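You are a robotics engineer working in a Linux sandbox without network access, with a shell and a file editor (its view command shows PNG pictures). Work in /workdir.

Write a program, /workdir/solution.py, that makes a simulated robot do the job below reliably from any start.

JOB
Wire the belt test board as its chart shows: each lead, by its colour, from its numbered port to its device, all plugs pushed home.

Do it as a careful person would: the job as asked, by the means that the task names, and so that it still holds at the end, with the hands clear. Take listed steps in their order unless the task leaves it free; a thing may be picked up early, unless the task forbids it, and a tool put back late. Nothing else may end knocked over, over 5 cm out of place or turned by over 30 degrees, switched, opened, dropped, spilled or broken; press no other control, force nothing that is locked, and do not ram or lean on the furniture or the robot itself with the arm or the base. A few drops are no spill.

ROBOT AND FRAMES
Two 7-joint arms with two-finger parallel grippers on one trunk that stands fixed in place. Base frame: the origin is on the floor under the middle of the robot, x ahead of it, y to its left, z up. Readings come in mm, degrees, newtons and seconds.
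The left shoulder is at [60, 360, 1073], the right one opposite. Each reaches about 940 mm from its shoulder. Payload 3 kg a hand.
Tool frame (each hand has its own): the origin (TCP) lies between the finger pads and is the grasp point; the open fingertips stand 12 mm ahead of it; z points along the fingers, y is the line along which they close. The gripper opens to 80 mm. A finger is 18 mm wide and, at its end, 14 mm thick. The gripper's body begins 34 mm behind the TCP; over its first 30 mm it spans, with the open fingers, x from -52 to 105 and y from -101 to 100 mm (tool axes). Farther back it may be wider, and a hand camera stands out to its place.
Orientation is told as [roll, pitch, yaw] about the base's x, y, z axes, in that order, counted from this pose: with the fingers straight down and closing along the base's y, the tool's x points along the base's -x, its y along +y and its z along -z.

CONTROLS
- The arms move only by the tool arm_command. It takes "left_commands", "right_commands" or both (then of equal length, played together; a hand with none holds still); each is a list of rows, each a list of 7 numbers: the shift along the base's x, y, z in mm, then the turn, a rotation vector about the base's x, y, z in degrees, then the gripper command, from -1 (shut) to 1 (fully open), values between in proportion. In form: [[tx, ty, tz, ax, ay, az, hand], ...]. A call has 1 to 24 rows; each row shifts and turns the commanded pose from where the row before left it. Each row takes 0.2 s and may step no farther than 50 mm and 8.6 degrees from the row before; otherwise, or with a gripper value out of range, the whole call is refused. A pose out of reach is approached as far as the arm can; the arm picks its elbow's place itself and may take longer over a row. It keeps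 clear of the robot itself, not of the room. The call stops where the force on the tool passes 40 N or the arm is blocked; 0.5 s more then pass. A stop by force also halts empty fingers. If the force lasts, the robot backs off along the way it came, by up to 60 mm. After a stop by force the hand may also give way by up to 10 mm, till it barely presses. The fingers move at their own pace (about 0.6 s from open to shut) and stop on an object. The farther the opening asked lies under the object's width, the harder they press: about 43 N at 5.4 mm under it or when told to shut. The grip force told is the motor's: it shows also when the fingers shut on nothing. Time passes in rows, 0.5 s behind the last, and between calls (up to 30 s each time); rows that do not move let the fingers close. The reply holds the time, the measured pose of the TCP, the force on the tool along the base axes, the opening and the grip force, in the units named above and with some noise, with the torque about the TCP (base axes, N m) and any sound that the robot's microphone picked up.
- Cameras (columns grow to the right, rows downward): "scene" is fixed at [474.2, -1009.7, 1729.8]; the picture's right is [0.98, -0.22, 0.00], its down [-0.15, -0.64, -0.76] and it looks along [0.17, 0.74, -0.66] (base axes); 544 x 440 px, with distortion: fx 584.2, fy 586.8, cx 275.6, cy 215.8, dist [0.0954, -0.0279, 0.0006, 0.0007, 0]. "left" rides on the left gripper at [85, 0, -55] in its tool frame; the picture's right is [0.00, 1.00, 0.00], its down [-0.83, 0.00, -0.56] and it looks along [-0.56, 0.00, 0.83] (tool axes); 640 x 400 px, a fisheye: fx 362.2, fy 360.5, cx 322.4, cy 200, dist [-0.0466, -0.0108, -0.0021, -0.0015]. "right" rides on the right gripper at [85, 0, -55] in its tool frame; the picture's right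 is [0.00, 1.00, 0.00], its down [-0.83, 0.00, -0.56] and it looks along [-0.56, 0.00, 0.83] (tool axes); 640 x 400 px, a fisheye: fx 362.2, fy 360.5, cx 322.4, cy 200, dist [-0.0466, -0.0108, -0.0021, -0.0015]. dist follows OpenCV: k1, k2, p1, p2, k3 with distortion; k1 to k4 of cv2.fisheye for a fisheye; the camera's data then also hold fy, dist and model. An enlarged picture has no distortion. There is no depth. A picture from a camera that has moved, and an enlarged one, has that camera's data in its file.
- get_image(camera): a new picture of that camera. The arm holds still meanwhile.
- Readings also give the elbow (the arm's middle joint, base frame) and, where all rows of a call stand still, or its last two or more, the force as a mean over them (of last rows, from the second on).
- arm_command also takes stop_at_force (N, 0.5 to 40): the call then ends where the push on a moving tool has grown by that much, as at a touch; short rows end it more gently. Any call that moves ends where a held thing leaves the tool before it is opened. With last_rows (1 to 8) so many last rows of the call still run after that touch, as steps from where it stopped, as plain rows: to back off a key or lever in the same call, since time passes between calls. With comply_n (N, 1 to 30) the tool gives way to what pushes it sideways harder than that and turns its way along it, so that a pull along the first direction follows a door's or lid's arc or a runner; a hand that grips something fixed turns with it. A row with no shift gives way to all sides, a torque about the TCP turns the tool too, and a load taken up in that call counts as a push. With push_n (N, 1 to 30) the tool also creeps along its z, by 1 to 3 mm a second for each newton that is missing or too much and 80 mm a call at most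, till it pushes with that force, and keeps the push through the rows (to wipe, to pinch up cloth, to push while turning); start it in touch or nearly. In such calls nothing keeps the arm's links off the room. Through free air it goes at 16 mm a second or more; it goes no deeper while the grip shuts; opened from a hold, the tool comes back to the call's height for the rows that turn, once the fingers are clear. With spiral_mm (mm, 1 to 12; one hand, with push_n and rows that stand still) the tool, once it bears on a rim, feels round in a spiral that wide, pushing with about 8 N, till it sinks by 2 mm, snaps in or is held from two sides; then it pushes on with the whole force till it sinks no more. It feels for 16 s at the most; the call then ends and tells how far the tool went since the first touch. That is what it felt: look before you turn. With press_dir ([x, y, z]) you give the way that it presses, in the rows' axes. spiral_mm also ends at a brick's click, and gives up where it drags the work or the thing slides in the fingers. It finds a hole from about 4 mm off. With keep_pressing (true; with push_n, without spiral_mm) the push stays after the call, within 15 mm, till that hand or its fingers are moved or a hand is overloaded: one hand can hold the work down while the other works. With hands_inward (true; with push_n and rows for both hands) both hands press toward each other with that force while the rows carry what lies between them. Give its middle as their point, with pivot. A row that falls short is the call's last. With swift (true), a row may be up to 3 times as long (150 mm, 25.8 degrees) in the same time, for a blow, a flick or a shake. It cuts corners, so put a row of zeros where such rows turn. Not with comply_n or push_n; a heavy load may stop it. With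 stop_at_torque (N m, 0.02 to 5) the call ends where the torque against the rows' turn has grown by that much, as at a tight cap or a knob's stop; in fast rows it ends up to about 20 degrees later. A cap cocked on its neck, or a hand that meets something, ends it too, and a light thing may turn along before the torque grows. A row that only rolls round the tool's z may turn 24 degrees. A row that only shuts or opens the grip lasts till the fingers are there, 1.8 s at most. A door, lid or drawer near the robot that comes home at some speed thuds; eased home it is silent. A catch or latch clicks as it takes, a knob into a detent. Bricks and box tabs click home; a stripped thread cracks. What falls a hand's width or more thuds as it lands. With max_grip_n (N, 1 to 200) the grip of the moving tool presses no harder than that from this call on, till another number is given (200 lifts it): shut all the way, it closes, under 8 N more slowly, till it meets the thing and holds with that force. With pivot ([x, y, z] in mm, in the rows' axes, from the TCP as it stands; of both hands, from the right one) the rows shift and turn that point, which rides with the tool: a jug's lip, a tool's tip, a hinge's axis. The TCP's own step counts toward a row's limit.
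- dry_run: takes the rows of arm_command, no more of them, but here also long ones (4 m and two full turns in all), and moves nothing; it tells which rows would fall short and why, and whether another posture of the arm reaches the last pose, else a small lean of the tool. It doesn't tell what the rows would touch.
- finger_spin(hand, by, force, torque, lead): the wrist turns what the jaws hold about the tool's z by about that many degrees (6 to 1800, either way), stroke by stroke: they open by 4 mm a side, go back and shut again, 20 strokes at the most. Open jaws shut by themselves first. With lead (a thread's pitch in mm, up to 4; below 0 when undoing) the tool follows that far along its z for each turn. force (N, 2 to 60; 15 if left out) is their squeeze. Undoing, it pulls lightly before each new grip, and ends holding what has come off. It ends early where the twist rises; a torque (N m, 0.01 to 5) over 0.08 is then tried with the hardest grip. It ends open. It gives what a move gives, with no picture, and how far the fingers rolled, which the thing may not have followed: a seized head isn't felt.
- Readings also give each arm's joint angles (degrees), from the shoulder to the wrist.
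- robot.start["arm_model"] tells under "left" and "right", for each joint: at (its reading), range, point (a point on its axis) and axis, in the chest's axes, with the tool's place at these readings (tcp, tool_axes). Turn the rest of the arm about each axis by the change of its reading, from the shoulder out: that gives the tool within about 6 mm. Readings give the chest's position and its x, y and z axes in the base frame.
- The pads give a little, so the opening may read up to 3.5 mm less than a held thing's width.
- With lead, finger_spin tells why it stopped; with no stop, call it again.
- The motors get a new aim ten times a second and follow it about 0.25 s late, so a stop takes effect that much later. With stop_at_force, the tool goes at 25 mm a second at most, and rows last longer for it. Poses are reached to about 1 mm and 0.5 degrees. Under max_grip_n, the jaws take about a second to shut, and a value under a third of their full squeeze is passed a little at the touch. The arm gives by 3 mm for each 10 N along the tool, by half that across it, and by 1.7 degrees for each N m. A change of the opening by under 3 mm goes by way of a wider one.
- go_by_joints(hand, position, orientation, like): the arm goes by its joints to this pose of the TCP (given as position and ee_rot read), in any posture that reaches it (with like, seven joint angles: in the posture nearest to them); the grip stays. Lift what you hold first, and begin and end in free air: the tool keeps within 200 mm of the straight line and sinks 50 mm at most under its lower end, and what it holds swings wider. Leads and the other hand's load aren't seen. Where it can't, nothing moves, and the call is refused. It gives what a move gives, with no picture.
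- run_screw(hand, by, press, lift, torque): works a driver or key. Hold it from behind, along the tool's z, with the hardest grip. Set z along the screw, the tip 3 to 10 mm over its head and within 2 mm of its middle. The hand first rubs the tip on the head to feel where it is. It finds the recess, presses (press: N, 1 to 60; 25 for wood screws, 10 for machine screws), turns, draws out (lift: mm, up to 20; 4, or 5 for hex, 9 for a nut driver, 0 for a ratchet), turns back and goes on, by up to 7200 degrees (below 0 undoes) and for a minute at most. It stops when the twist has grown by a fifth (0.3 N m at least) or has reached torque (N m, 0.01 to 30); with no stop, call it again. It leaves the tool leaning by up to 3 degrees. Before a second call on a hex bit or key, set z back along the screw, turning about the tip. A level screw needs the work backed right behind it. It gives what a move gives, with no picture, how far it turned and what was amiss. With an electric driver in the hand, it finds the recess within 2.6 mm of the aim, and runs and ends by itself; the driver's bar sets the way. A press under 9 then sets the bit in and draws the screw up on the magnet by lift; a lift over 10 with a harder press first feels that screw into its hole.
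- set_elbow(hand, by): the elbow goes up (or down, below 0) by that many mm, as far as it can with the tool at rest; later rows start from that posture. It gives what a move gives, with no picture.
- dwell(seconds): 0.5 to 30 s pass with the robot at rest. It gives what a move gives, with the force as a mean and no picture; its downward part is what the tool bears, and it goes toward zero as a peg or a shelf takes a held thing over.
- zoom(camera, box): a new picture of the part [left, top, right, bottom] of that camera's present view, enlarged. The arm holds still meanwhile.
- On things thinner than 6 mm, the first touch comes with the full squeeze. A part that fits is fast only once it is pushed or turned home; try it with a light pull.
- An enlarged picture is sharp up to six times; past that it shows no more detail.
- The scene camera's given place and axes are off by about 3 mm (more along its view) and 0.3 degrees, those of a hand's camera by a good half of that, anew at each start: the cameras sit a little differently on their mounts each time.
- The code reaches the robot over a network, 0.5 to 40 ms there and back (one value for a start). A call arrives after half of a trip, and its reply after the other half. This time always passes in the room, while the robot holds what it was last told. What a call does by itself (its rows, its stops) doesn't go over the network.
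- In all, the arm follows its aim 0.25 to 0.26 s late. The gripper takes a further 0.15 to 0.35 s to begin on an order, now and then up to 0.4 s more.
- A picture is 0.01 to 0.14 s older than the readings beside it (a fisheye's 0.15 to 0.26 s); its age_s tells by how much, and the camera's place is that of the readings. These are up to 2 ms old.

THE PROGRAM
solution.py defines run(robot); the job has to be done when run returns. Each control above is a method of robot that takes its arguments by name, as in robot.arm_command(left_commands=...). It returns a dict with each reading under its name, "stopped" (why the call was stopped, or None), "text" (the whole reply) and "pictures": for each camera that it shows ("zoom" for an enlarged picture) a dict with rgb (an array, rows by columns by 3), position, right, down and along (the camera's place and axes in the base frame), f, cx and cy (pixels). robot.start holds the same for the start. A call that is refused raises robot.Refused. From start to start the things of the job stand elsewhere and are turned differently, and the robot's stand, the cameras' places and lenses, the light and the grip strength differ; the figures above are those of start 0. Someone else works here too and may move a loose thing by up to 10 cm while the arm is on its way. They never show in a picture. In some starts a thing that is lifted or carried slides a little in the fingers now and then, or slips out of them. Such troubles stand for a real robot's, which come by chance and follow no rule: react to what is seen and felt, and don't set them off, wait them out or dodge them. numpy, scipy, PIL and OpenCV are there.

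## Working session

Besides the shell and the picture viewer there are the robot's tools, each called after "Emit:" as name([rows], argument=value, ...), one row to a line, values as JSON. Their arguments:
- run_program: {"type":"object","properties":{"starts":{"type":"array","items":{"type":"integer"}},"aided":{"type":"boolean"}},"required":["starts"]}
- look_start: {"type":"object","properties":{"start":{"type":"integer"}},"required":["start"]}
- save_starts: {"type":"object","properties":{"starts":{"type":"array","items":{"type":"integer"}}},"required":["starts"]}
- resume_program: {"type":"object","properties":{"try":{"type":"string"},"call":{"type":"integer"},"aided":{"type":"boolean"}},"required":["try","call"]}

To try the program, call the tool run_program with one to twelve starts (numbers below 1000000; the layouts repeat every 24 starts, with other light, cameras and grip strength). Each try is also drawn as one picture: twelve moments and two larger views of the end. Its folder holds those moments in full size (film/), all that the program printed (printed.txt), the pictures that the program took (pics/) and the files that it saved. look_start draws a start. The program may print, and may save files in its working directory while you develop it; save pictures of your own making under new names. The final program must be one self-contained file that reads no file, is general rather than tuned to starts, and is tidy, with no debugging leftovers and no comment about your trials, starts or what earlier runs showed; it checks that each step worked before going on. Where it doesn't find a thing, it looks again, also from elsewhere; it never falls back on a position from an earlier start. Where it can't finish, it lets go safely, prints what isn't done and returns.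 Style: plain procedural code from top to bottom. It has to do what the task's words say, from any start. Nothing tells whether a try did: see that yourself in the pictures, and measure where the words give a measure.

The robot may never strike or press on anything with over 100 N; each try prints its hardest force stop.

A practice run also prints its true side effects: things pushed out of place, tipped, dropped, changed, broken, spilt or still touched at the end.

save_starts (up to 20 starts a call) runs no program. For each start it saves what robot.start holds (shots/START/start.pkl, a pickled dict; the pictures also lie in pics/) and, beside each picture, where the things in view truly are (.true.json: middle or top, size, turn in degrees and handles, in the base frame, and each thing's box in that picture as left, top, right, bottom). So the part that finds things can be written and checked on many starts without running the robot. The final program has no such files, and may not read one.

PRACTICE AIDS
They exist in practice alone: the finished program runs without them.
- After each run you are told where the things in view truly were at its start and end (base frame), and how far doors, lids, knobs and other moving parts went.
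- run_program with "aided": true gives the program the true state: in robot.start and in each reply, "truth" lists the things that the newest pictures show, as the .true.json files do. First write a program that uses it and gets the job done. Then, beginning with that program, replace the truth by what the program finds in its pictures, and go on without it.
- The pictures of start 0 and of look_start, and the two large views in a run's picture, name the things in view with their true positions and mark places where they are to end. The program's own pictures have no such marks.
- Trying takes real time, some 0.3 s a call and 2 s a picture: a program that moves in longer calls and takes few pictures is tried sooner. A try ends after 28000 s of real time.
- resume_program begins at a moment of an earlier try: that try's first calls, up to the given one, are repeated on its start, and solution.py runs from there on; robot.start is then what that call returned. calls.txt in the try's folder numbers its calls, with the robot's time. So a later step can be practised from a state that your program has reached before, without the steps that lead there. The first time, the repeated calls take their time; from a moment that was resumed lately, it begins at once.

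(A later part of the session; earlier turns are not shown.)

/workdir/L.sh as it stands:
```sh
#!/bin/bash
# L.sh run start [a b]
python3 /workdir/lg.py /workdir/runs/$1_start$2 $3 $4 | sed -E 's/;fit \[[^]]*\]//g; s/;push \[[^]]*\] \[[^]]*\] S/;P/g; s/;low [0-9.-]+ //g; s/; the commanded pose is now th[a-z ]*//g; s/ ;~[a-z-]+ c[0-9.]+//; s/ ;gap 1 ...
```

Emit:
run_program(starts=[160,150,155,145,148,162,165,154,149,159,144,157])

```text
start 160: the program ran to its end; ended at 750 s after 454 calls; force stops 0; side effects: none; picture: runs/049_start160/film.png
truly, at the start (base frame, mm): yellow lead middle [649.0, 294.0, 743.0]; yellow plug middle [677.0, 154.0, 747.0], turned -162.0 degrees; yellow plug middle [722.0, 171.0, 747.0], turned -160.0 degrees; green lead middle [551.0, -386.0, 742.0]; green plug middle [576.0, -245.0, 747.0], turned -20.0 degrees; green plug middle [621.0, -261.0, 747.0], turned -20.0 degrees; orange lead middle [542.0, 328.0, 741.0]; orange plug middle [597.0, 195.0, 748.0], turned -150.0 degrees; orange plug middle [635.0, 220.0, 747.0], turned -151.0 degrees; blue lead middle [740.0, -379.0, 743.0]; blue plug middle [685.0, -249.0, 747.0], turned -164.0 degrees; blue plug middle [731.0, -235.0, 747.0], turned -164.0 degrees; purple lead middle [656.0, 85.0, 743.0]; purple plug middle [693.0, -51.0, 747.0], turned 20.0 degrees; purple plug middle [738.0, -35.0, 747.0], turned -160.0 degrees
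truly, at the end (base frame, mm): yellow lead middle [668.0, -95.0, 775.0]; yellow plug middle [770.0, 34.0, 792.0], turned 98.0 degrees; yellow plug middle [770.0, -225.0, 791.0], turned 126.0 degrees; green lead middle [666.0, 137.0, 775.0]; green plug middle [770.0, -8.0, 792.0], turned -90.0 degrees; green plug middle [770.0, 285.0, 792.0], turned -95.0 degrees; orange lead middle [670.0, -222.0, 775.0]; orange plug middle [770.0, -395.0, 792.0], turned -91.0 degrees; orange plug middle [770.0, -50.0, 792.0], turned 91.0 degrees; blue lead middle [652.0, 36.0, 779.0]; blue plug middle [770.0, -92.0, 792.0], turned 89.0 degrees; blue plug middle [770.0, 160.0, 792.0], turned -90.0 degrees; purple lead middle [638.0, -223.0, 764.0]; purple plug middle [770.0, -305.0, 792.0], turned 93.0 degrees; purple plug middle [770.0, -134.0, 792.0], turned 56.0 degrees
All leads are wired as the chart shows, and all plugs were seen to be home.
end 750.5 turns 15

start 150: the program ran to its end; ended at 791 s after 494 calls; force stops 1, the hardest at 40 N; side effects: none; picture: runs/049_start150/film.png
truly, at the start (base frame, mm): yellow lead middle [727.0, 328.0, 743.0]; yellow plug middle [688.0, 190.0, 747.0], turned -6.0 degrees; yellow plug middle [735.0, 184.0, 747.0], turned 173.0 degrees; green lead middle [621.0, -427.0, 743.0]; green plug middle [592.0, -287.0, 747.0], turned 26.0 degrees; green plug middle [640.0, -285.0, 747.0], turned 3.0 degrees; orange lead middle [596.0, 301.0, 743.0]; orange plug middle [577.0, 159.0, 747.0], turned 3.0 degrees; orange plug middle [625.0, 161.0, 747.0], turned -178.0 degrees; blue lead middle [742.0, -420.0, 743.0]; blue plug middle [684.0, -291.0, 747.0], turned -163.0 degrees; blue plug middle [729.0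, -276.0, 747.0], turned -163.0 degrees; purple lead middle [672.0, 35.0, 743.0]; purple plug middle [678.0, -108.0, 747.0], turned 12.0 degrees; purple plug middle [724.0, -98.0, 747.0], turned -169.0 degrees
truly, at the end (base frame, mm): yellow lead middle [665.0, -95.0, 777.0]; yellow plug middle [770.0, 34.0, 792.0], turned -91.0 degrees; yellow plug middle [770.0, -225.0, 792.0], turned 94.0 degrees; green lead middle [666.0, 138.0, 776.0]; green plug middle [770.0, -8.0, 792.0], turned -83.0 degrees; green plug middle [770.0, 285.0, 792.0], turned -86.0 degrees; orange lead middle [679.0, -223.0, 775.0]; orange plug middle [770.0, -50.0, 792.0], turned 91.0 degrees; orange plug middle [770.0, -395.0, 792.0], turned 94.0 degrees; blue lead middle [653.0, 34.0, 780.0]; blue plug middle [770.0, -92.0, 792.0], turned -90.0 degrees; blue plug middle [770.0, 160.0, 792.0], turned -89.0 degrees; purple lead middle [638.0, -219.0, 764.0]; purple plug middle [770.0, -305.0, 792.0], turned -95.0 degrees; purple plug middle [770.0, -134.0, 792.0], turned 99.0 degrees
All leads are wired as the chart shows, and all plugs were seen to be home.
end 790.7 turns 17

start 155: the program ran to its end; ended at 1035 s after 621 calls; force stops 1, the hardest at 40 N; side effects: none; picture: runs/049_start155/film.png
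truly, at the start (base frame, mm): yellow lead middle [756.0, 345.0, 743.0]; yellow plug middle [696.0, 218.0, 747.0], turned -22.0 degrees; yellow plug middle [741.0, 200.0, 747.0], turned 158.0 degrees; green lead middle [628.0, -450.0, 743.0]; green plug middle [582.0, -314.0, 747.0], turned 32.0 degrees; green plug middle [629.0, -307.0, 747.0], turned 10.0 degrees; orange lead middle [627.0, 277.0, 743.0]; orange plug middle [575.0, 144.0, 747.0], turned -11.0 degrees; orange plug middle [621.0, 134.0, 747.0], turned 168.0 degrees; blue lead middle [744.0, -366.0, 743.0]; blue plug middle [701.0, -231.0, 747.0], turned -170.0 degrees; blue plug middle [748.0, -222.0, 747.0], turned -170.0 degrees; purple lead middle [705.0, 62.0, 743.0]; purple plug middle [639.0, -66.0, 747.0], turned -17.0 degrees; purple plug middle [685.0, -80.0, 747.0], turned 162.0 degrees
truly, at the end (base frame, mm): yellow lead middle [671.0, -97.0, 778.0]; yellow plug middle [770.0, 34.0, 792.0], turned 105.0 degrees; yellow plug middle [770.0, -225.0, 792.0], turned 91.0 degrees; green lead middle [665.0, 138.0, 776.0]; green plug middle [770.0, -8.0, 792.0], turned -89.0 degrees; green plug middle [770.0, 285.0, 792.0], turned -90.0 degrees; orange lead middle [679.0, -223.0, 774.0]; orange plug middle [770.0, -50.0, 792.0], turned 103.0 degrees; orange plug middle [770.0, -395.0, 792.0], turned 91.0 degrees; blue lead middle [651.0, 38.0, 779.0]; blue plug middle [770.0, -92.0, 792.0], turned -54.0 degrees; blue plug middle [770.0, 160.0, 792.0], turned -90.0 degrees; purple lead middle [639.0, -219.0, 762.0]; purple plug middle [770.0, -305.0, 792.0], turned -92.0 degrees; purple plug middle [770.0, -134.0, 792.0], turned 92.0 degrees
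All leads are wired as the chart shows, and all plugs were seen to be home.
end 1035.0 turns 23

start 145: the program ran to its end; ended at 801 s after 496 calls; force stops 0; side effects: none; picture: runs/049_start145/film.png
truly, at the start (base frame, mm): yellow lead middle [626.0, 355.0, 743.0]; yellow plug middle [687.0, 225.0, 747.0], turned 35.0 degrees; yellow plug middle [726.0, 252.0, 747.0], turned -146.0 degrees; green lead middle [571.0, -326.0, 743.0]; green plug middle [559.0, -183.0, 747.0], turned 19.0 degrees; green plug middle [607.0, -187.0, 747.0], turned -4.0 degrees; orange lead middle [704.0, 236.0, 745.0]; orange plug middle [678.0, 97.0, 747.0], turned 0.0 degrees; orange plug middle [726.0, 96.0, 747.0], turned 180.0 degrees; blue lead middle [746.0, -360.0, 743.0]; blue plug middle [679.0, -243.0, 747.0], turned -146.0 degrees; blue plug middle [719.0, -217.0, 747.0], turned -149.0 degrees; purple lead middle [656.0, 87.0, 743.0]; purple plug middle [641.0, -44.0, 747.0], turned -14.0 degrees; purple plug middle [687.0, -56.0, 747.0], turned 165.0 degrees
truly, at the end (base frame, mm): yellow lead middle [670.0, -47.0, 777.0]; yellow plug middle [770.0, 84.0, 792.0], turned -91.0 degrees; yellow plug middle [770.0, -175.0, 792.0], turned 90.0 degrees; green lead middle [666.0, 188.0, 776.0]; green plug middle [770.0, 42.0, 792.0], turned 102.0 degrees; green plug middle [770.0, 335.0, 792.0], turned -90.0 degrees; orange lead middle [668.0, -172.0, 773.0]; orange plug middle [770.0, -345.0, 792.0], turned -92.0 degrees; orange plug middle [770.0, 0.0, 792.0], turned 91.0 degrees; blue lead middle [659.0, 80.0, 777.0]; blue plug middle [770.0, -42.0, 792.0], turned -88.0 degrees; blue plug middle [770.0, 210.0, 792.0], turned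 91.0 degrees; purple lead middle [641.0, -187.0, 764.0]; purple plug middle [770.0, -255.0, 792.0], turned -92.0 degrees; purple plug middle [770.0, -84.0, 792.0], turned 97.0 degrees
All leads are wired as the chart shows, and all plugs were seen to be home.
end 801.4 turns 17

start 148: the program ran to its end; ended at 1018 s after 626 calls; force stops 1, the hardest at 40 N; side effects: none; picture: runs/049_start148/film.png
truly, at the start (base frame, mm): yellow lead middle [751.0, 321.0, 743.0]; yellow plug middle [691.0, 206.0, 747.0], turned -37.0 degrees; yellow plug middle [729.0, 177.0, 747.0], turned 142.0 degrees; green lead middle [633.0, -388.0, 744.0]; green plug middle [576.0, -253.0, 747.0], turned 15.0 degrees; green plug middle [618.0, -248.0, 747.0], turned 15.0 degrees; orange lead middle [620.0, 319.0, 743.0]; orange plug middle [573.0, 184.0, 747.0], turned -9.0 degrees; orange plug middle [620.0, 176.0, 747.0], turned 170.0 degrees; blue lead middle [685.0, -391.0, 744.0]; blue plug middle [673.0, -250.0, 747.0], turned 175.0 degrees; blue plug middle [721.0, -251.0, 747.0], turned 175.0 degrees; purple lead middle [644.0, 82.0, 743.0]; purple plug middle [649.0, -53.0, 747.0], turned 18.0 degrees; purple plug middle [695.0, -39.0, 747.0], turned -163.0 degrees
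truly, at the end (base frame, mm): yellow lead middle [674.0, -51.0, 780.0]; yellow plug middle [770.0, 84.0, 792.0], turned 96.0 degrees; yellow plug middle [770.0, -175.0, 792.0], turned 91.0 degrees; green lead middle [665.0, 187.0, 775.0]; green plug middle [770.0, 42.0, 792.0], turned -89.0 degrees; green plug middle [770.0, 335.0, 792.0], turned -90.0 degrees; orange lead middle [682.0, -172.0, 774.0]; orange plug middle [770.0, 0.0, 792.0], turned 92.0 degrees; orange plug middle [770.0, -345.0, 792.0], turned -91.0 degrees; blue lead middle [657.0, 82.0, 778.0]; blue plug middle [770.0, -42.0, 792.0], turned -91.0 degrees; blue plug middle [770.0, 210.0, 791.0], turned -81.0 degrees; purple lead middle [644.0, -168.0, 761.0]; purple plug middle [770.0, -255.0, 792.0], turned 120.0 degrees; purple plug middle [770.0, -84.0, 792.0], turned 94.0 degrees
All leads are wired as the chart shows, and all plugs were seen to be home.
end 1018.2 turns 24

start 162: the program ran to its end; ended at 1120 s after 697 calls; force stops 0; side effects: none; picture: runs/049_start162/film.png
truly, at the start (base frame, mm): yellow lead middle [692.0, 475.0, 743.0]; yellow plug middle [674.0, 333.0, 747.0], turned 3.0 degrees; yellow plug middle [721.0, 335.0, 747.0], turned -178.0 degrees; green lead middle [692.0, -325.0, 744.0]; green plug middle [696.0, -182.0, 747.0], turned 169.0 degrees; green plug middle [743.0, -191.0, 747.0], turned 169.0 degrees; orange lead middle [620.0, 504.0, 743.0]; orange plug middle [582.0, 366.0, 747.0], turned -5.0 degrees; orange plug middle [629.0, 361.0, 747.0], turned 174.0 degrees; blue lead middle [684.0, -221.0, 743.0]; blue plug middle [679.0, -78.0, 747.0], turned 172.0 degrees; blue plug middle [727.0, -84.0, 747.0],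 turned 171.0 degrees; purple lead middle [676.0, 155.0, 743.0]; purple plug middle [575.0, 53.0, 747.0], turned -35.0 degrees; purple plug middle [614.0, 25.0, 747.0], turned 144.0 degrees
truly, at the end (base frame, mm): yellow lead middle [649.0, 56.0, 766.0]; yellow plug middle [770.0, -75.0, 792.0], turned 91.0 degrees; yellow plug middle [770.0, 184.0, 792.0], turned 91.0 degrees; green lead middle [721.0, 244.0, 787.0]; green plug middle [770.0, 434.0, 792.0], turned 92.0 degrees; green plug middle [770.0, 142.0, 792.0], turned -90.0 degrees; orange lead middle [700.0, -69.0, 786.0]; orange plug middle [770.0, -245.0, 792.0], turned 89.0 degrees; orange plug middle [770.0, 101.0, 792.0], turned 96.0 degrees; blue lead middle [674.0, 185.0, 776.0]; blue plug middle [770.0, 310.0, 792.0], turned 90.0 degrees; blue plug middle [770.0, 58.0, 792.0], turned -90.0 degrees; purple lead middle [638.0, -70.0, 762.0]; purple plug middle [770.0, -155.0, 791.0], turned -133.0 degrees; purple plug middle [770.0, 16.0, 792.0], turned 96.0 degrees
All leads are wired as the chart shows, and all plugs were seen to be home.
end 1120.0 turns 27

start 165: the program ran to its end; ended at 1050 s after 628 calls; force stops 0; side effects: none; picture: runs/049_start165/film.png
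truly, at the start (base frame, mm): yellow lead middle [736.0, 263.0, 743.0]; yellow plug middle [685.0, 131.0, 747.0], turned -14.0 degrees; yellow plug middle [731.0, 119.0, 747.0], turned 166.0 degrees; green lead middle [703.0, -260.0, 743.0]; green plug middle [702.0, -116.0, 747.0], turned 170.0 degrees; green plug middle [749.0, -124.0, 747.0], turned -9.0 degrees; orange lead middle [584.0, 378.0, 743.0]; orange plug middle [573.0, 235.0, 747.0], turned 6.0 degrees; orange plug middle [621.0, 240.0, 747.0], turned -175.0 degrees; blue lead middle [665.0, -336.0, 744.0]; blue plug middle [677.0, -193.0, 747.0], turned -15.0 degrees; blue plug middle [724.0, -206.0, 747.0], turned -14.0 degrees; purple lead middle [643.0, 92.0, 743.0]; purple plug middle [652.0, -52.0, 747.0], turned 14.0 degrees; purple plug middle [699.0, -41.0, 747.0], turned -167.0 degrees
truly, at the end (base frame, mm): yellow lead middle [674.0, -50.0, 779.0]; yellow plug middle [770.0, 84.0, 792.0], turned 95.0 degrees; yellow plug middle [770.0, -175.0, 792.0], turned 92.0 degrees; green lead middle [658.0, 190.0, 785.0]; green plug middle [770.0, 42.0, 792.0], turned -85.0 degrees; green plug middle [770.0, 335.0, 792.0], turned 90.0 degrees; orange lead middle [675.0, -172.0, 781.0]; orange plug middle [770.0, 0.0, 792.0], turned -101.0 degrees; orange plug middle [770.0, -345.0, 792.0], turned 90.0 degrees; blue lead middle [662.0, 84.0, 777.0]; blue plug middle [770.0, -42.0, 792.0], turned -96.0 degrees; blue plug middle [770.0, 210.0, 792.0], turned -88.0 degrees; purple lead middle [646.0, -188.0, 780.0]; purple plug middle [770.0, -255.0, 792.0], turned -92.0 degrees; purple plug middle [770.0, -84.0, 792.0], turned 90.0 degrees
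All leads are wired as the chart shows, and all plugs were seen to be home.
end 1050.0 turns 25

start 154: the program ran to its end; ended at 1099 s after 667 calls; force stops 0; side effects: none; picture: runs/049_start154/film.png
truly, at the start (base frame, mm): yellow lead middle [742.0, 431.0, 743.0]; yellow plug middle [669.0, 309.0, 747.0], turned 156.0 degrees; yellow plug middle [713.0, 290.0, 747.0], turned 157.0 degrees; green lead middle [633.0, -298.0, 743.0]; green plug middle [569.0, -169.0, 747.0], turned 40.0 degrees; green plug middle [615.0, -155.0, 747.0], turned 17.0 degrees; orange lead middle [576.0, 397.0, 743.0]; orange plug middle [563.0, 254.0, 747.0], turned 5.0 degrees; orange plug middle [611.0, 258.0, 747.0], turned -176.0 degrees; blue lead middle [754.0, -310.0, 745.0]; blue plug middle [690.0, -186.0, 747.0], turned -155.0 degrees; blue plug middle [733.0, -166.0, 747.0], turned 25.0 degrees; purple lead middle [656.0, 198.0, 743.0]; purple plug middle [578.0, 86.0, 747.0], turned -11.0 degrees; purple plug middle [624.0, 76.0, 747.0], turned 168.0 degrees
truly, at the end (base frame, mm): yellow lead middle [671.0, 5.0, 773.0]; yellow plug middle [770.0, 134.0, 792.0], turned 91.0 degrees; yellow plug middle [770.0, -125.0, 792.0], turned 91.0 degrees; green lead middle [666.0, 239.0, 776.0]; green plug middle [770.0, 92.0, 792.0], turned 89.0 degrees; green plug middle [770.0, 385.0, 792.0], turned -91.0 degrees; orange lead middle [681.0, -123.0, 777.0]; orange plug middle [770.0, 50.0, 792.0], turned 93.0 degrees; orange plug middle [770.0, -295.0, 792.0], turned 90.0 degrees; blue lead middle [655.0, 133.0, 777.0]; blue plug middle [770.0, 8.0, 792.0], turned -92.0 degrees; blue plug middle [770.0, 260.0, 792.0], turned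 -88.0 degrees; purple lead middle [651.0, -100.0, 761.0]; purple plug middle [770.0, -205.0, 792.0], turned 90.0 degrees; purple plug middle [770.0, -34.0, 792.0], turned 99.0 degrees
All leads are wired as the chart shows, and all plugs were seen to be home.
end 1099.4 turns 25

start 149: the program ran to its end; ended at 1714 s after 1057 calls; force stops 1, the hardest at 61 N; side effects: wi blue lead a on the floor; wi blue lead b on the floor; picture: runs/049_start149/film.png
truly, at the start (base frame, mm): yellow lead middle [660.0, 402.0, 744.0]; yellow plug middle [674.0, 259.0, 747.0], turned 19.0 degrees; yellow plug middle [723.0, 273.0, 748.0], turned -96.0 degrees; green lead middle [559.0, -317.0, 743.0]; green plug middle [579.0, -175.0, 747.0], turned -18.0 degrees; green plug middle [625.0, -190.0, 747.0], turned -18.0 degrees; orange lead middle [721.0, 319.0, 743.0]; orange plug middle [684.0, 181.0, 747.0], turned 174.0 degrees; orange plug middle [731.0, 176.0, 747.0], turned 174.0 degrees; blue lead middle [700.0, -278.0, 743.0]; blue plug middle [696.0, -135.0, 747.0], turned 172.0 degrees; blue plug middle [743.0, -142.0, 747.0], turned 171.0 degrees; purple lead middle [617.0, 120.0, 743.0]; purple plug middle [635.0, -22.0, 747.0], turned 17.0 degrees; purple plug middle [681.0, -9.0, 747.0], turned -164.0 degrees
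truly, at the end (base frame, mm): yellow lead middle [704.0, 50.0, 788.0]; yellow plug middle [770.0, -124.0, 792.0], turned -93.0 degrees; yellow plug middle [770.0, 134.0, 793.0], turned 90.0 degrees; green lead middle [659.0, 238.0, 765.0]; green plug middle [770.0, 92.0, 792.0], turned 87.0 degrees; green plug middle [770.0, 385.0, 792.0], turned -110.0 degrees; orange lead middle [686.0, -126.0, 775.0]; orange plug middle [770.0, 49.0, 792.0], turned -90.0 degrees; orange plug middle [770.0, -295.0, 792.0], turned -89.0 degrees; blue lead middle [401.0, -527.0, 12.0]; blue plug middle [357.0, -371.0, 8.0], turned 39.0 degrees; blue plug middle [375.0, -438.0, 8.0], turned 150.0 degrees; purple lead middle [663.0, -126.0, 763.0]; purple plug middle [770.0, -205.0, 792.0], turned 90.0 degrees; purple plug middle [770.0, -34.0, 792.0], turned 90.0 degrees
Stopped: no loose plug could be found and reached
Not done: 2 of the blue lead's plugs.
end 1713.9 turns 53

start 159: the program ran to its end; ended at 953 s after 569 calls; force stops 0; side effects: none; picture: runs/049_start159/film.png
truly, at the start (base frame, mm): yellow lead middle [745.0, 247.0, 745.0]; yellow plug middle [700.0, 117.0, 747.0], turned -17.0 degrees; yellow plug middle [745.0, 103.0, 747.0], turned 162.0 degrees; green lead middle [567.0, -320.0, 743.0]; green plug middle [572.0, -177.0, 747.0], turned -8.0 degrees; green plug middle [619.0, -186.0, 747.0], turned -11.0 degrees; orange lead middle [690.0, 424.0, 743.0]; orange plug middle [651.0, 286.0, 747.0], turned -5.0 degrees; orange plug middle [698.0, 281.0, 747.0], turned 173.0 degrees; blue lead middle [716.0, -356.0, 743.0]; blue plug middle [676.0, -219.0, 747.0], turned -173.0 degrees; blue plug middle [723.0, -213.0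, 747.0], turned -174.0 degrees; purple lead middle [557.0, 29.0, 742.0]; purple plug middle [605.0, -107.0, 747.0], turned -151.0 degrees; purple plug middle [647.0, -83.0, 747.0], turned -151.0 degrees
truly, at the end (base frame, mm): yellow lead middle [673.0, -46.0, 781.0]; yellow plug middle [770.0, 84.0, 792.0], turned -90.0 degrees; yellow plug middle [770.0, -175.0, 792.0], turned 93.0 degrees; green lead middle [666.0, 189.0, 775.0]; green plug middle [770.0, 42.0, 792.0], turned 63.0 degrees; green plug middle [770.0, 335.0, 792.0], turned -90.0 degrees; orange lead middle [680.0, -172.0, 776.0]; orange plug middle [770.0, 0.0, 792.0], turned -96.0 degrees; orange plug middle [770.0, -345.0, 792.0], turned -93.0 degrees; blue lead middle [658.0, 84.0, 778.0]; blue plug middle [770.0, -42.0, 792.0], turned -90.0 degrees; blue plug middle [770.0, 210.0, 792.0], turned -88.0 degrees; purple lead middle [638.0, -167.0, 764.0]; purple plug middle [770.0, -255.0, 792.0], turned -93.0 degrees; purple plug middle [770.0, -84.0, 792.0], turned -97.0 degrees
All leads are wired as the chart shows, and all plugs were seen to be home.
end 952.9 turns 20

start 144: the program ran to its end; ended at 1093 s after 619 calls; force stops 0; side effects: none; picture: runs/049_start144/film.png
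truly, at the start (base frame, mm): yellow lead middle [710.0, 349.0, 743.0]; yellow plug middle [683.0, 208.0, 747.0], turned -1.0 degrees; yellow plug middle [731.0, 207.0, 747.0], turned 178.0 degrees; green lead middle [543.0, -318.0, 741.0]; green plug middle [573.0, -178.0, 747.0], turned -23.0 degrees; green plug middle [617.0, -196.0, 747.0], turned -23.0 degrees; orange lead middle [641.0, 374.0, 743.0]; orange plug middle [586.0, 242.0, 747.0], turned -12.0 degrees; orange plug middle [632.0, 231.0, 747.0], turned 167.0 degrees; blue lead middle [641.0, -333.0, 743.0]; blue plug middle [683.0, -196.0, 747.0], turned 153.0 degrees; blue plug middle [725.0, -217.0, 747.0], turned 152.0 degrees; purple lead middle [561.0, 84.0, 743.0]; purple plug middle [605.0, -53.0, 747.0], turned -152.0 degrees; purple plug middle [647.0, -30.0, 747.0], turned -152.0 degrees
truly, at the end (base frame, mm): yellow lead middle [669.0, -47.0, 776.0]; yellow plug middle [770.0, 84.0, 792.0], turned 92.0 degrees; yellow plug middle [770.0, -175.0, 792.0], turned 91.0 degrees; green lead middle [667.0, 188.0, 774.0]; green plug middle [770.0, 42.0, 792.0], turned -90.0 degrees; green plug middle [770.0, 335.0, 792.0], turned -89.0 degrees; orange lead middle [691.0, -182.0, 785.0]; orange plug middle [770.0, -345.0, 792.0], turned 92.0 degrees; orange plug middle [770.0, 0.0, 792.0], turned -91.0 degrees; blue lead middle [659.0, 83.0, 778.0]; blue plug middle [770.0, -42.0, 792.0], turned 13.0 degrees; blue plug middle [770.0, 210.0, 792.0], turned -89.0 degrees; purple lead middle [641.0, -180.0, 775.0]; purple plug middle [770.0, -255.0, 792.0], turned -91.0 degrees; purple plug middle [770.0, -84.0, 792.0], turned 89.0 degrees
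All leads are wired as the chart shows, and all plugs were seen to be home.
end 1092.6 turns 22

start 157: the program ran to its end; ended at 950 s after 585 calls; force stops 1, the hardest at 40 N; side effects: none; picture: runs/049_start157/film.png
truly, at the start (base frame, mm): yellow lead middle [708.0, 298.0, 743.0]; yellow plug middle [682.0, 157.0, 747.0], turned -1.0 degrees; yellow plug middle [729.0, 156.0, 747.0], turned 179.0 degrees; green lead middle [567.0, -320.0, 743.0]; green plug middle [578.0, -177.0, 747.0], turned -12.0 degrees; green plug middle [624.0, -188.0, 747.0], turned -13.0 degrees; orange lead middle [570.0, 384.0, 743.0]; orange plug middle [592.0, 243.0, 747.0], turned 20.0 degrees; orange plug middle [637.0, 258.0, 747.0], turned -162.0 degrees; blue lead middle [704.0, -365.0, 743.0]; blue plug middle [677.0, -225.0, 747.0], turned -179.0 degrees; blue plug middle [725.0, -223.0, 747.0], turned -180.0 degrees; purple lead middle [675.0, 114.0, 743.0]; purple plug middle [662.0, 0.0, 747.0], turned -29.0 degrees; purple plug middle [704.0, -23.0, 747.0], turned 150.0 degrees
truly, at the end (base frame, mm): yellow lead middle [668.0, -46.0, 777.0]; yellow plug middle [770.0, 84.0, 792.0], turned -94.0 degrees; yellow plug middle [770.0, -175.0, 792.0], turned 88.0 degrees; green lead middle [665.0, 187.0, 775.0]; green plug middle [770.0, 42.0, 792.0], turned -90.0 degrees; green plug middle [770.0, 335.0, 792.0], turned -88.0 degrees; orange lead middle [680.0, -173.0, 774.0]; orange plug middle [770.0, 0.0, 792.0], turned 91.0 degrees; orange plug middle [770.0, -345.0, 792.0], turned -91.0 degrees; blue lead middle [667.0, 87.0, 780.0]; blue plug middle [770.0, -42.0, 792.0], turned 91.0 degrees; blue plug middle [770.0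, 210.0, 792.0], turned 86.0 degrees; purple lead middle [648.0, -200.0, 765.0]; purple plug middle [770.0, -255.0, 792.0], turned 91.0 degrees; purple plug middle [770.0, -84.0, 792.0], turned 99.0 degrees
All leads are wired as the chart shows, and all plugs were seen to be home.
end 949.5 turns 21
```

```bash
cd /workdir; python3 t_over.py 049; for s in 150 155 148 149 157; do echo == $s; grep -n -B4 -A2 -E "^(HARD|STOP)" runs/049_start$s/log.txt | grep -v -E "ELBOW|leads" | cut -c1-170; done
```

```text
049
   ('carry', 0) n, over edge, other [2, 0, 0]
   ('retow', '320-350') n, over edge, other [8, 3, 0]
   ('retow', '<320') n, over edge, other [8, 1, 1]
   ('retow', '>350') n, over edge, other [5, 0, 0]
   ('retow-against', '320-350') n, over edge, other [2, 0, 0]
   ('tow', '320-350') n, over edge, other [40, 5, 5]
   ('tow', '<320') n, over edge, other [4, 3, 0]
   ('tow', '>350') n, over edge, other [11, 0, 3]
   ('tow-against', '320-350') n, over edge, other [3, 0, 0]
== 150
77-plan 8 t=335 real 592 n217 L yellow>84 direct c1.9 yaw -97 s1 w57 b8 at -112,251
78-unwind left [ 11.   8.   2. 120.   0.  54.  12.] [  8.   8.   6. 121.  -4.  53. -52.] None
79-closer 8 t=343 real 600 n221 L yellow>84 direct c1.9 yaw -97 s1 w57 b8 at -112,245
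80-lowered -0.6 False 14.6
81:STOP n226 in row 1 (left hand): the force on the tool passed its limit at 40 N (th [671.0, 194.4, 753.4] [0.0, -9.8, -96.9]
82-shut 31.7 0.2 [-112.9  244.8   14. ]
== 155
25-plan 3 t=120 real 251 n80 R purple>-255 direct c1.4 yaw -77 s1 w36 b8 at -141,-7
26-closer 3 t=127 real 258 n83 R purple>-255 direct c1.4 yaw -78 s1 w36 b8 at -143,-10
27-lowered 0.1 False 15.0
28:STOP n90 in row 1 (right hand): the force on the tool passed its limit at 40 N (t [639.2, -60.3, 753.9] [0.1, -10.4, -77.7]
29-shut 33.9 0.1 [-145.    -9.8   15.1]
== 148
75-plan 8 t=365 real 682 n210 R orange>-345 direct c0.0 yaw -78 s-1 w23 b8 at -148,-170
76-closer 8 t=371 real 689 n213 R orange>-345 direct c0.0 yaw -78 s1 w23 b8 at -148,-177
77-lowered 0.0 False 14.0
78:STOP n221 in row 1 (right hand): the force on the tool passed its limit at 40 N (t [635.3, -178.4, 753.8] [-0.2, -10.3, -79.1]
79-shut 13.9 32.8 [-149.6 -177.8   14.1]
80-carry True None 0.0 [-0.5 -0.3  0. ]
== 149
137-closer 15 t=666 real 1158 n383 R orange>-345 direct c0.0 yaw 77 s-1 w23 b8 at -173,98
138-lowered 1.7 False 14.8
139-shut 14.1 29.3 [-172.4   96.5   16.5]
140-carry True None 14.1 [-0.2 -0.4 -0.1]
141:STOP n390 in row 15 (right hand): the force on the tool passed its limit at 61 N ( [675.4, -201.0, 828.2] [1.4, -11.2, 6.1]
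142-carry False stopped in row 15 (right hand): the force on the tool passed its limit at 61 N (the readings are from after the stop); the commanded pose is now the measu
143-spot (array([-160., -352.,   14.]), np.float64(-90.0))
== 157
84-plan 9 t=406 real 741 n241 R orange>-345 direct c0.7 yaw -73 s-1 w34 b8 at -160,-124
85-closer 9 t=413 real 748 n244 R orange>-345 direct c0.7 yaw -73 s-1 w34 b8 at -160,-127
86-lowered 0.0 False 13.7
87:STOP n249 in row 1 (right hand): the force on the tool passed its limit at 40 N (t [626.3, -126.0, 754.0] [0.1, -10.2, -73.4]
88-shut 27.3 0.0 [-158.5 -126.8   13.9]
```

```bash
cd /workdir && W=200 ./L.sh 049 149 | head -70
```

```text
 ;ELBOW arm_command [266.5, 448.3, 1304.4] [45.9, -367.2, 1398.6] [679.8, 378.6, 855.3] [0.2, -15.3, -14.7]
1 t=50 R blue>pull - c0.4 yaw -24 s-1 w14 b235 at -111,-418 ;gap 3.5
2 t=86 R green>pull - c1.3 yaw -2 s1 w14 b235 at -248,-460 ;gap 3.6 ;ELBOW n72 arm_command [47.8, 340.2, 1397.6] [282.2, -511.9, 1257.3] [477.9, 380.8, 1001.7] [0.0, -0.1, 0.0] ;ELBOW n73 arm_command 
3 t=118 R purple>-255 c0.0 yaw -73 s1 w23 at -151,-64 ;tow 65 0.7 False P N N ;anew purple ;tow 65 2.7 True ;outside [-314. -242. 130.] [ -57. -255. 60.] ;unwind right [ 18. 4. 3. 154. -16. 14. 35.] [
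8 t=372 L purple>-84 c0.0 yaw 85 s-1 w23 at -150,35 P
9 t=417 L yellow>shift - c1.2 yaw -72 s1 w14 b65 at -124,268 ;unwind left [ 10. 6. -8. 123. 1. 54. 2.] [ 8. 6. -5. 123. -2. 53. -47.] ;gap 3.0 ;shift [-155. 193. 14.] [-172. 258. 14.] 0.0
10 t=449 L yellow>84 c0.0 yaw -87 s1 w23 at -170,207 ;unwind left [ 12. 6. -10. 123. 2. 54. 1.] [ 1. 6. 1. 124. -3. 52. -56.] ;tow 414 0.1 False P
11 t=500 L yellow>-175 relay c0.0 yaw 80 s-1 w23 at -146,444 >-184,160,90
12 t=532 R yellow>-175 c0.0 yaw 87 s-1 w23 at -185,152 ;unwind right [ 10. 8. 3. 120. 0. 55. 12.] [ 7. 8. 6. 121. -4. 54. -46.] P
13 t=571 L orange>0 c1.8 yaw -58 s1 w42 at -102,148 ;unwind left [ 19. 7. -18. 123. 3. 54. 0.] [ -1. 6. 4. 123. -3. 53. -37.] ;tow 340 0.0 False P
14 t=627 L orange>-345 relay c0.4 yaw 43 s-1 w28 at -90,325 >-172,96,90
15 t=660 R orange>-345 c0.0 yaw 78 s-1 w23 at -174,96 ;unwind right [ 22. 9. -10. 120. 3. 54. 11.] [ 6. 8. 7. 120. -4. 54. -40.] ;STOP n390 in row 15 (right hand): the force on the tool passed its lim
16 t=710 R orange>-345 c0.0 yaw -63 s1 w23 at -167,-346 P
17 t=750 L yellow>shift - c34.4 yaw -79 s1 w14 b146 at -125,-203 ;unwind left [ 26. 7. -24. 123. 4. 54. -0.] [ 3. 6. -1. 124. -3. 52. -52.] ;~none
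18 t=766 L yellow>shift - c38.4 yaw -81 s1 w14 b146 at -124,-205 ;unwind left [ 15. 6. -13. 123. 2. 54. 1.] [ 4. 6. -2. 124. -3. 52. -53.] ;~none
19 t=785 L yellow>shift - c42.8 yaw -81 s1 w14 b146 at -124,-205 ;unwind left [ 16. 7. -14. 123. 2. 54. 1.] [ 3. 6. -1. 124. -3. 52. -53.] ;~none
20 t=802 L yellow>shift - c47.2 yaw -83 s1 w14 b146 at -124,-204 ;unwind left [ 15. 7. -13. 122. 2. 54. 1.] [ 4. 6. -2. 123. -3. 52. -54.] ;~none
21 t=819 L yellow>shift - c39.8 yaw -39 s-1 w65 b38 at -81,15 ;unwind left [ 14. 6. -12. 123. 1. 54. 1.] [ 1. 6. 1. 123. -2. 54. -24.] ;~none
22 t=833 R yellow>shift - c51.6 yaw -75 s1 w14 b128 at -120,-222 ;~none
23 t=846 L yellow>shift - c55.2 yaw -80 s1 w14 b146 at -124,-205 ;unwind left [ 8. 6. -6. 123. 1. 54. 2.] [ 5. 5. -3. 124. -3. 52. -52.] ;~none
24 t=864 R yellow>shift - c56.8 yaw -22 s1 w60 b92 at -89,-246 ;low 5.1
25 t=885 R yellow>shift - c40.0 yaw -18 s1 w68 b83 at -80,-244 ;~none
26 t=896 R yellow>shift - c43.9 yaw -20 s1 w50 b83 at -83,-253 ;low 6.9
27 t=914 R green>shift - c1.5 yaw 102 s1 w14 b56 at -174,-475 ;unwind right [ 32. 9. -20. 120. 4. 55. 10.] [ 8. 7. 6. 122. -4. 52. -56.] ;gap 3.3 ;shift [-155. -407. 14.] [-142. -471. 14.] 1.4
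28 t=944 R green>42 c0.0 yaw 89 s-1 w23 at -203,-437 ;unwind right [ 22. 9. -10. 120. 3. 55. 10.] [ 4. 8. 9. 120. -4. 53. -47.] ;tow -368 1.1 False P ;unwind right [ 3. 36. 43. 89. -24. 67. 50.] [30. 
29 t=1006 R green>335 relay c0.3 yaw -81 s1 w29 at -131,-329 ;~none
30 t=1020 R green>335 relay c4.9 yaw -81 s1 w29 at -131,-329 ;~none N N ;anew green ;tow 382 2.0 False P
33 t=1097 L green>335 c0.0 yaw 76 s-1 w23 at -137,380 P
34 t=1137 R yellow>shift - c47.8 yaw -7 s1 w42 b92 at -100,-242 ;gap 3.1 ;shift [ -33. -171. 14.] [-117. -218. 14.] 9.1 ;seated purple -255 0.0 true  0.0 ;inspect purple -255 true N N ;anew purple ;to
38 t=1241 R purple>-255 c3.4 yaw -51 s-1 w42 b12 at -95,-321 >-160,-384,-75 ;seated orange -345 0.0 true  -0.0 ;inspect orange -345 true
39 t=1276 R orange>-345 c1.5 yaw -11 s1 w34 b12 at -50,-370 P
40 t=1309 R purple>-255 c0.0 yaw -68 s-1 w23 at -148,-321 P
41 t=1346 R yellow>-175 c2.4 yaw 115 s-1 w62 at -173,-17 ;unwind right [ 6. 9. 7. 119. -0. 55. 12.] [ 2. 8. 12. 121. -6. 52. -64.] ;tow -475 2.6 False P
42 t=1402 R yellow>84 relay c0.0 yaw -106 s1 w23 at -169,-472 >-160,80,75 N N ;anew yellow ;tow -435 3.9 False P
45 t=1496 R yellow>84 relay c0.0 yaw -97 s1 w23 at -152,-409 >-208,-288,-90
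46 t=1528 L yellow>84 c0.0 yaw -105 s1 w23 at -199,-282 ;unwind left [ 10. 6. -8. 123. 1. 54. 1.] [ 7. 5. -4. 124. -3. 51. -69.] P
47 t=1568 R blue>-42 c0.0 yaw 95 s-1 w23 at -110,-515 ;unwind right [ 26. 8. -14. 120. 3. 55. 10.] [ 5. 8. 8. 121. -4. 53. -51.] ;tow -382 0.0 False P ;unwind right [ 6. 35. 39. 89. -21. 66. 49.] [30.
48 t=1629 R blue>210 relay c0.0 yaw -103 s1 w23 at -206,-370 >-184,-272,-90 ;seated green 42 0.0 true  0.98 ;inspect green 42 0.48 true N ;unwind left [ 32. 8. -38. 122. 6. 54. -9.] [ -3. 6. -2. 123. 
```

```bash
cd /workdir && grep -n "^plan 47 " runs/049_start149/log.txt; sed -n '/^plan 47 /,$p' runs/049_start149/log.txt | grep -v -E "ELBOW" | cut -c1-190; sed -n '137,165p' runs/049_start149/log.txt | grep -v ELBOW | cut -c1-200; python3 - <<'EOF'
import cv2,numpy as np
d='/workdir/runs/049_start149/'
ims=[cv2.imread(d+'plan%02d.png'%k) for k in (15,16,17,48,49,50)]
ims=[cv2.resize(i,None,fx=.8,fy=.8,interpolation=cv2.INTER_AREA) for i in ims]
cv2.imwrite('/workdir/v/p149.png',np.hstack([np.vstack(ims[:3]),np.vstack(ims[3:])]))
EOF
```

```text
354:plan 47 t=1568 real 2785 n966 R blue>-42 direct c0.0 yaw 95 s-1 w23 b8 at -110,-515
plan 47 t=1568 real 2785 n966 R blue>-42 direct c0.0 yaw 95 s-1 w23 b8 at -110,-515
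unwind right [ 26.   8. -14. 120.   3.  55.  10.] [  5.   8.   8. 121.  -4.  53. -51.] None
closer 47 t=1574 real 2790 n970 R blue>-42 direct c0.0 yaw 95 s-1 w23 b8 at -112,-505
lowered 0.4 False 14.6
shut 14.0 29.5 [-114.8 -504.6   15. ]
tow -382 0.0 False
carry True None 14.0 [ 0.2  1.  -0.1]
carry True None 14.0 [ 0.8  0.1 -0.9]
carry True None 14.0 [ 1.  -0.6  0.3]
fit [-1.77  0.67 -1.42 -1.58  0.64] 0.99
push [12.6  0.7 -0.4] [-1.3 -0.3  0.7] stopped in row 3 (right hand): it sank and bears again, or is held from two sides; the commanded pose is now the measured one True
unwind right [  6.  35.  39.  89. -21.  66.  49.] [30. 29.  8. 90. -3. 64. 38.] None
leads {'b': -60.0}
plan 48 t=1629 real 2867 n997 R blue>210 relay c0.0 yaw -103 s1 w23 b8 at -206,-370
closer 48 t=1635 real 2872 n1000 R blue>210 relay c0.0 yaw -101 s1 w23 b8 at -207,-375
lowered 1.5 False 14.6
shut 14.1 28.4 [-208.9 -374.    16. ]
spot (array([-184., -272.,   14.]), np.float64(-90.0))
carry True None 14.1 [0.1 0.1 0.4]
carry True None 14.1 [ 0.1 -0.7 -0.4]
carry True None 14.1 [-0.1  0.4 -0.4]
seated green 42 0.0 true None
fit [-0.48  0.04 -0.   -1.42  0.58] 0.98
inspect green 42 0.48 true None
leads {'b': -60.0}
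plan 49 t=1665 real 2919 n1023 none
unwind left [ 32.   8. -38. 122.   6.  54.  -9.] [ -3.   6.  -2. 123.  -0.  54.  -5.] None
seated blue -42 0.0 true None
fit [0. 0. 0. 0. 0.] 0.0
inspect blue -42 None true None
leads {}
plan 50 t=1683 real 2938 n1034 none
leads {}
plan 51 t=1694 real 2948 n1041 none
leads {}
plan 52 t=1703 real 2958 n1048 none
leads {}
plan 53 t=1710 real 2967 n1055 none
end 1713.9
closer 15 t=666 real 1158 n383 R orange>-345 direct c0.0 yaw 77 s-1 w23 b8 at -173,98
lowered 1.7 False 14.8
shut 14.1 29.3 [-172.4   96.5   16.5]
carry True None 14.1 [-0.2 -0.4 -0.1]
STOP n390 in row 15 (right hand): the force on the tool passed its limit at 61 N ( [675.4, -201.0, 828.2] [1.4, -11.2, 6.1]
carry False stopped in row 15 (right hand): the force on the tool passed its limit at 61 N (the readings are from after the stop); the commanded pose is now the measured one 14.1 [ 0.8 -0.4  0.4]
spot (array([-160., -352.,   14.]), np.float64(-90.0))
carry True None 14.1 [0.  0.1 0.1]
carry True None 14.1 [0.3 0.1 0.4]
carry True None 14.1 [-0.2  0.1 -0.8]
seated yellow 84 0.0 true None
fit [-0. -0. -0. -0.  0.] 0.0
inspect yellow 84 None true None
seated yellow -175 0.0 true None
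fit [-0.  0. -0. -0.  0.] 0.0
inspect yellow -175 None true None
leads {'o': -60.0, 'y': 2.3, 'g': 26.1, 'b': 28.9}
plan 16 t=710 real 1241 n409 R orange>-345 direct c0.0 yaw -63 s1 w23 b8 at -167,-346
closer 16 t=714 real 1245 n411 R orange>-345 direct c0.0 yaw -63 s1 w23 b8 at -166,-348
lowered -0.3 False 14.8
shut 13.9 29.0 [-165.5 -347.6   14.6]
carry True None 13.8 [ 0.5 -0.3 -1.5]
carry True None 13.8 [-0.  -0.8 -0.3]
fit [ 1.41  0.9  -0.31 -1.66  0.47] 0.98
push [10.9  0.4  0.7] [-1.6  1.9  0. ] stopped in row 3 (right hand): it sank and bears again, or is held from two sides; the commanded pose is now the measured one True
leads {'y': 2.3, 'g': 26.1, 'b': 28.9}
plan 17 t=750 real 1324 n437 L yellow>shift - c34.4 yaw -79 s1 w14 b146 at -125,-203
unwind left [ 26.   7. -24. 123.   4.  54.  -0.] [  3.   6.  -1. 124.  -3.  52. -52.] None
closer 17 t=758 real 1332 n441 none
```

View /workdir/v/p149.png

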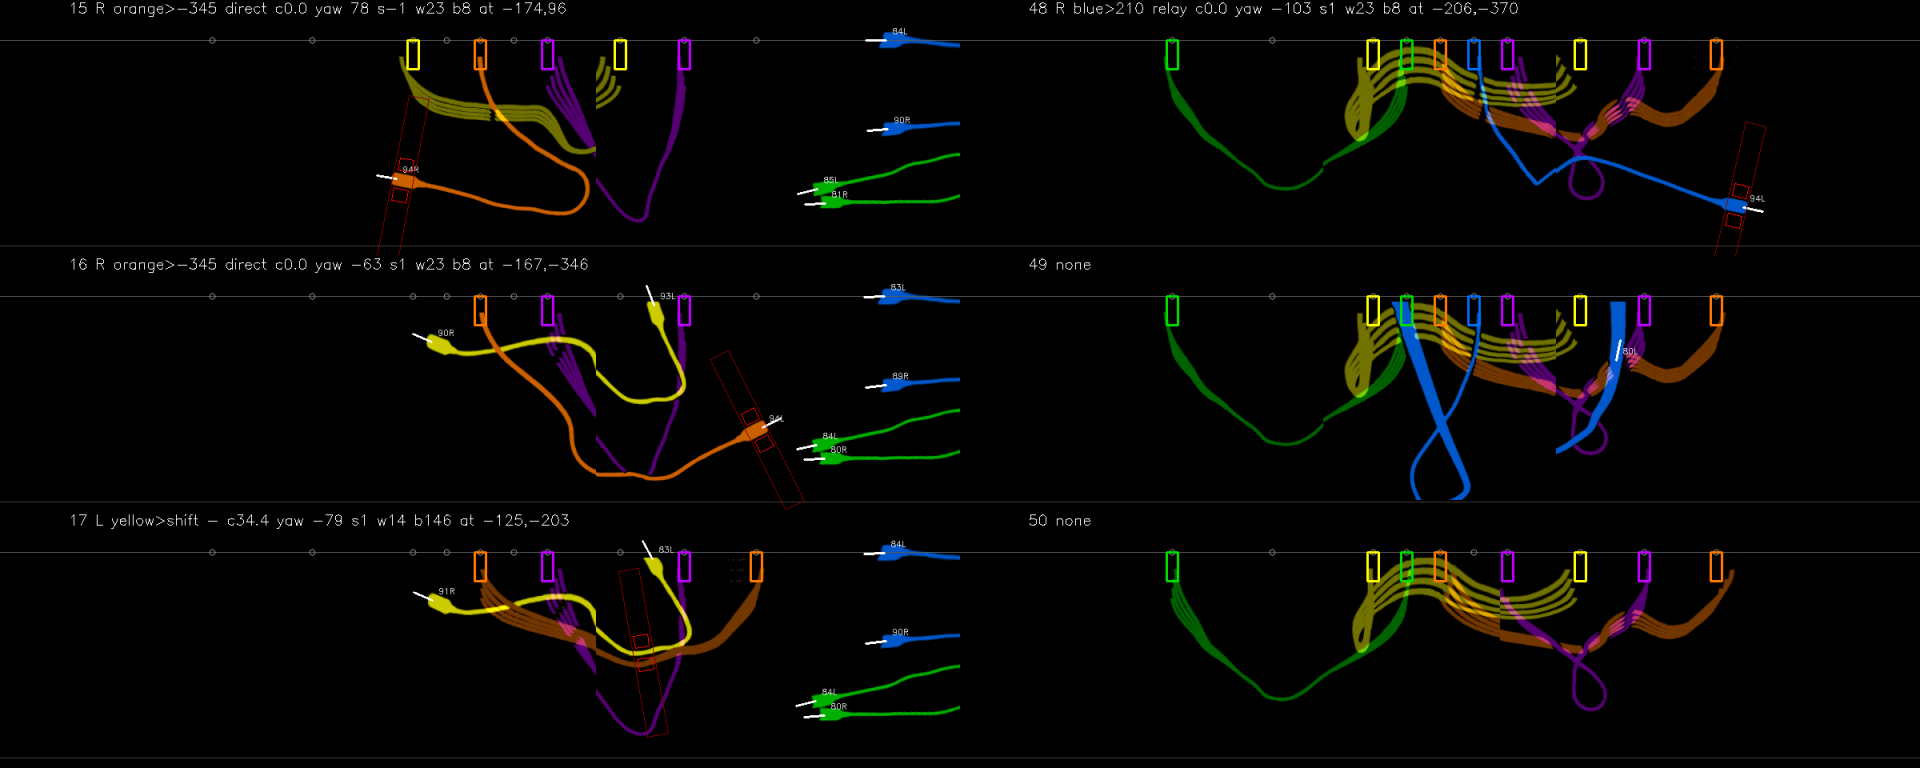

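```bash
cd /workdir && ls runs/049_start149/pics | grep png | awk -F_ '$1+0>1000' | sort -n | tr '\n' ' '; echo; sed -n '1000,1030p' runs/049_start149/calls.txt | tr '\n' ';'; echo; ls runs/049_start149/pics | grep png | awk -F_ '$1+0>380 && $1+0<500' | sort -n | tr '\n' ' '; ls runs/049_start149/film
```

```text
1002_right.png 1004_left.png 1009_left.png 1019_zoom.png 1026_left.png 1028_left.png 1030_right.png 1034_right.png 1046_zoom.png 1057_right.png 1060_right.png 1062_left.png 1065_right.png 1081_right.png 1083_right.png 1085_left.png 1088_zoom.png 1091_right.png 1093_right.png 1095_left.png 1099_zoom.png 1102_right.png 1104_right.png 1106_left.png 1110_right.png 1112_right.png 1114_left.png 1117_right.png 1119_right.png 1121_left.png 
1000 1634.8 s get_image;1001 1635.7 s arm_command;1002 1637.0 s arm_command;1003 1637.7 s arm_command;1004 1638.5 s arm_command;1005 1639.3 s arm_command;1006 1642.0 s arm_command;1007 1642.9 s arm_command;1008 1644.5 s arm_command;1009 1645.8 s arm_command;1010 1647.2 s arm_command;1011 1648.1 s arm_command;1012 1650.6 s arm_command;1013 1651.7 s arm_command;1014 1653.4 s arm_command;1015 1656.9 s arm_command;1016 1656.9 s get_image;1017 1659.2 s arm_command;1018 1659.2 s get_image;1019 1660.8 s arm_command;1020 1660.8 s get_image;1021 1662.5 s arm_command;1022 1665.4 s arm_command;1023 1665.4 s zoom;1024 1668.8 s arm_command;1025 1672.1 s arm_command;1026 1672.2 s get_image;1027 1674.5 s arm_command;1028 1674.5 s get_image;1029 1676.0 s arm_command;1030 1676.0 s get_image;
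390_zoom.png 400_left.png 402_left.png 405_right.png 408_left.png 422_left.png 424_left.png 426_right.png 431_right.png 447_right.png 450_right.png 452_left.png 455_zoom.png 458_zoom.png 460_right.png 472_zoom.png 483_right.png 485_right.png 487_left.png 491_left.png 493_left.png 495_left.png 497_right.png 00_0s.png
01_54s.png
02_100s.png
03_165s.png
04_262s.png
05_430s.png
06_595s.png
07_776s.png
08_958s.png
09_1179s.png
10_1453s.png
11_1714s.png
```

```bash
cd /workdir && python3 - <<'EOF'
import cv2,numpy as np
d='/workdir/runs/049_start149/'
ims=[cv2.imread(d+'pics/'+f)[::-1,::-1] for f in ('1065_right.png','1081_right.png','1083_right.png','422_left.png','426_right.png','431_right.png')]
cv2.imwrite('/workdir/v/p149b.png',np.vstack([np.hstack(ims[:3]),np.hstack(ims[3:])]))
EOF
```

```text
(no output)
```

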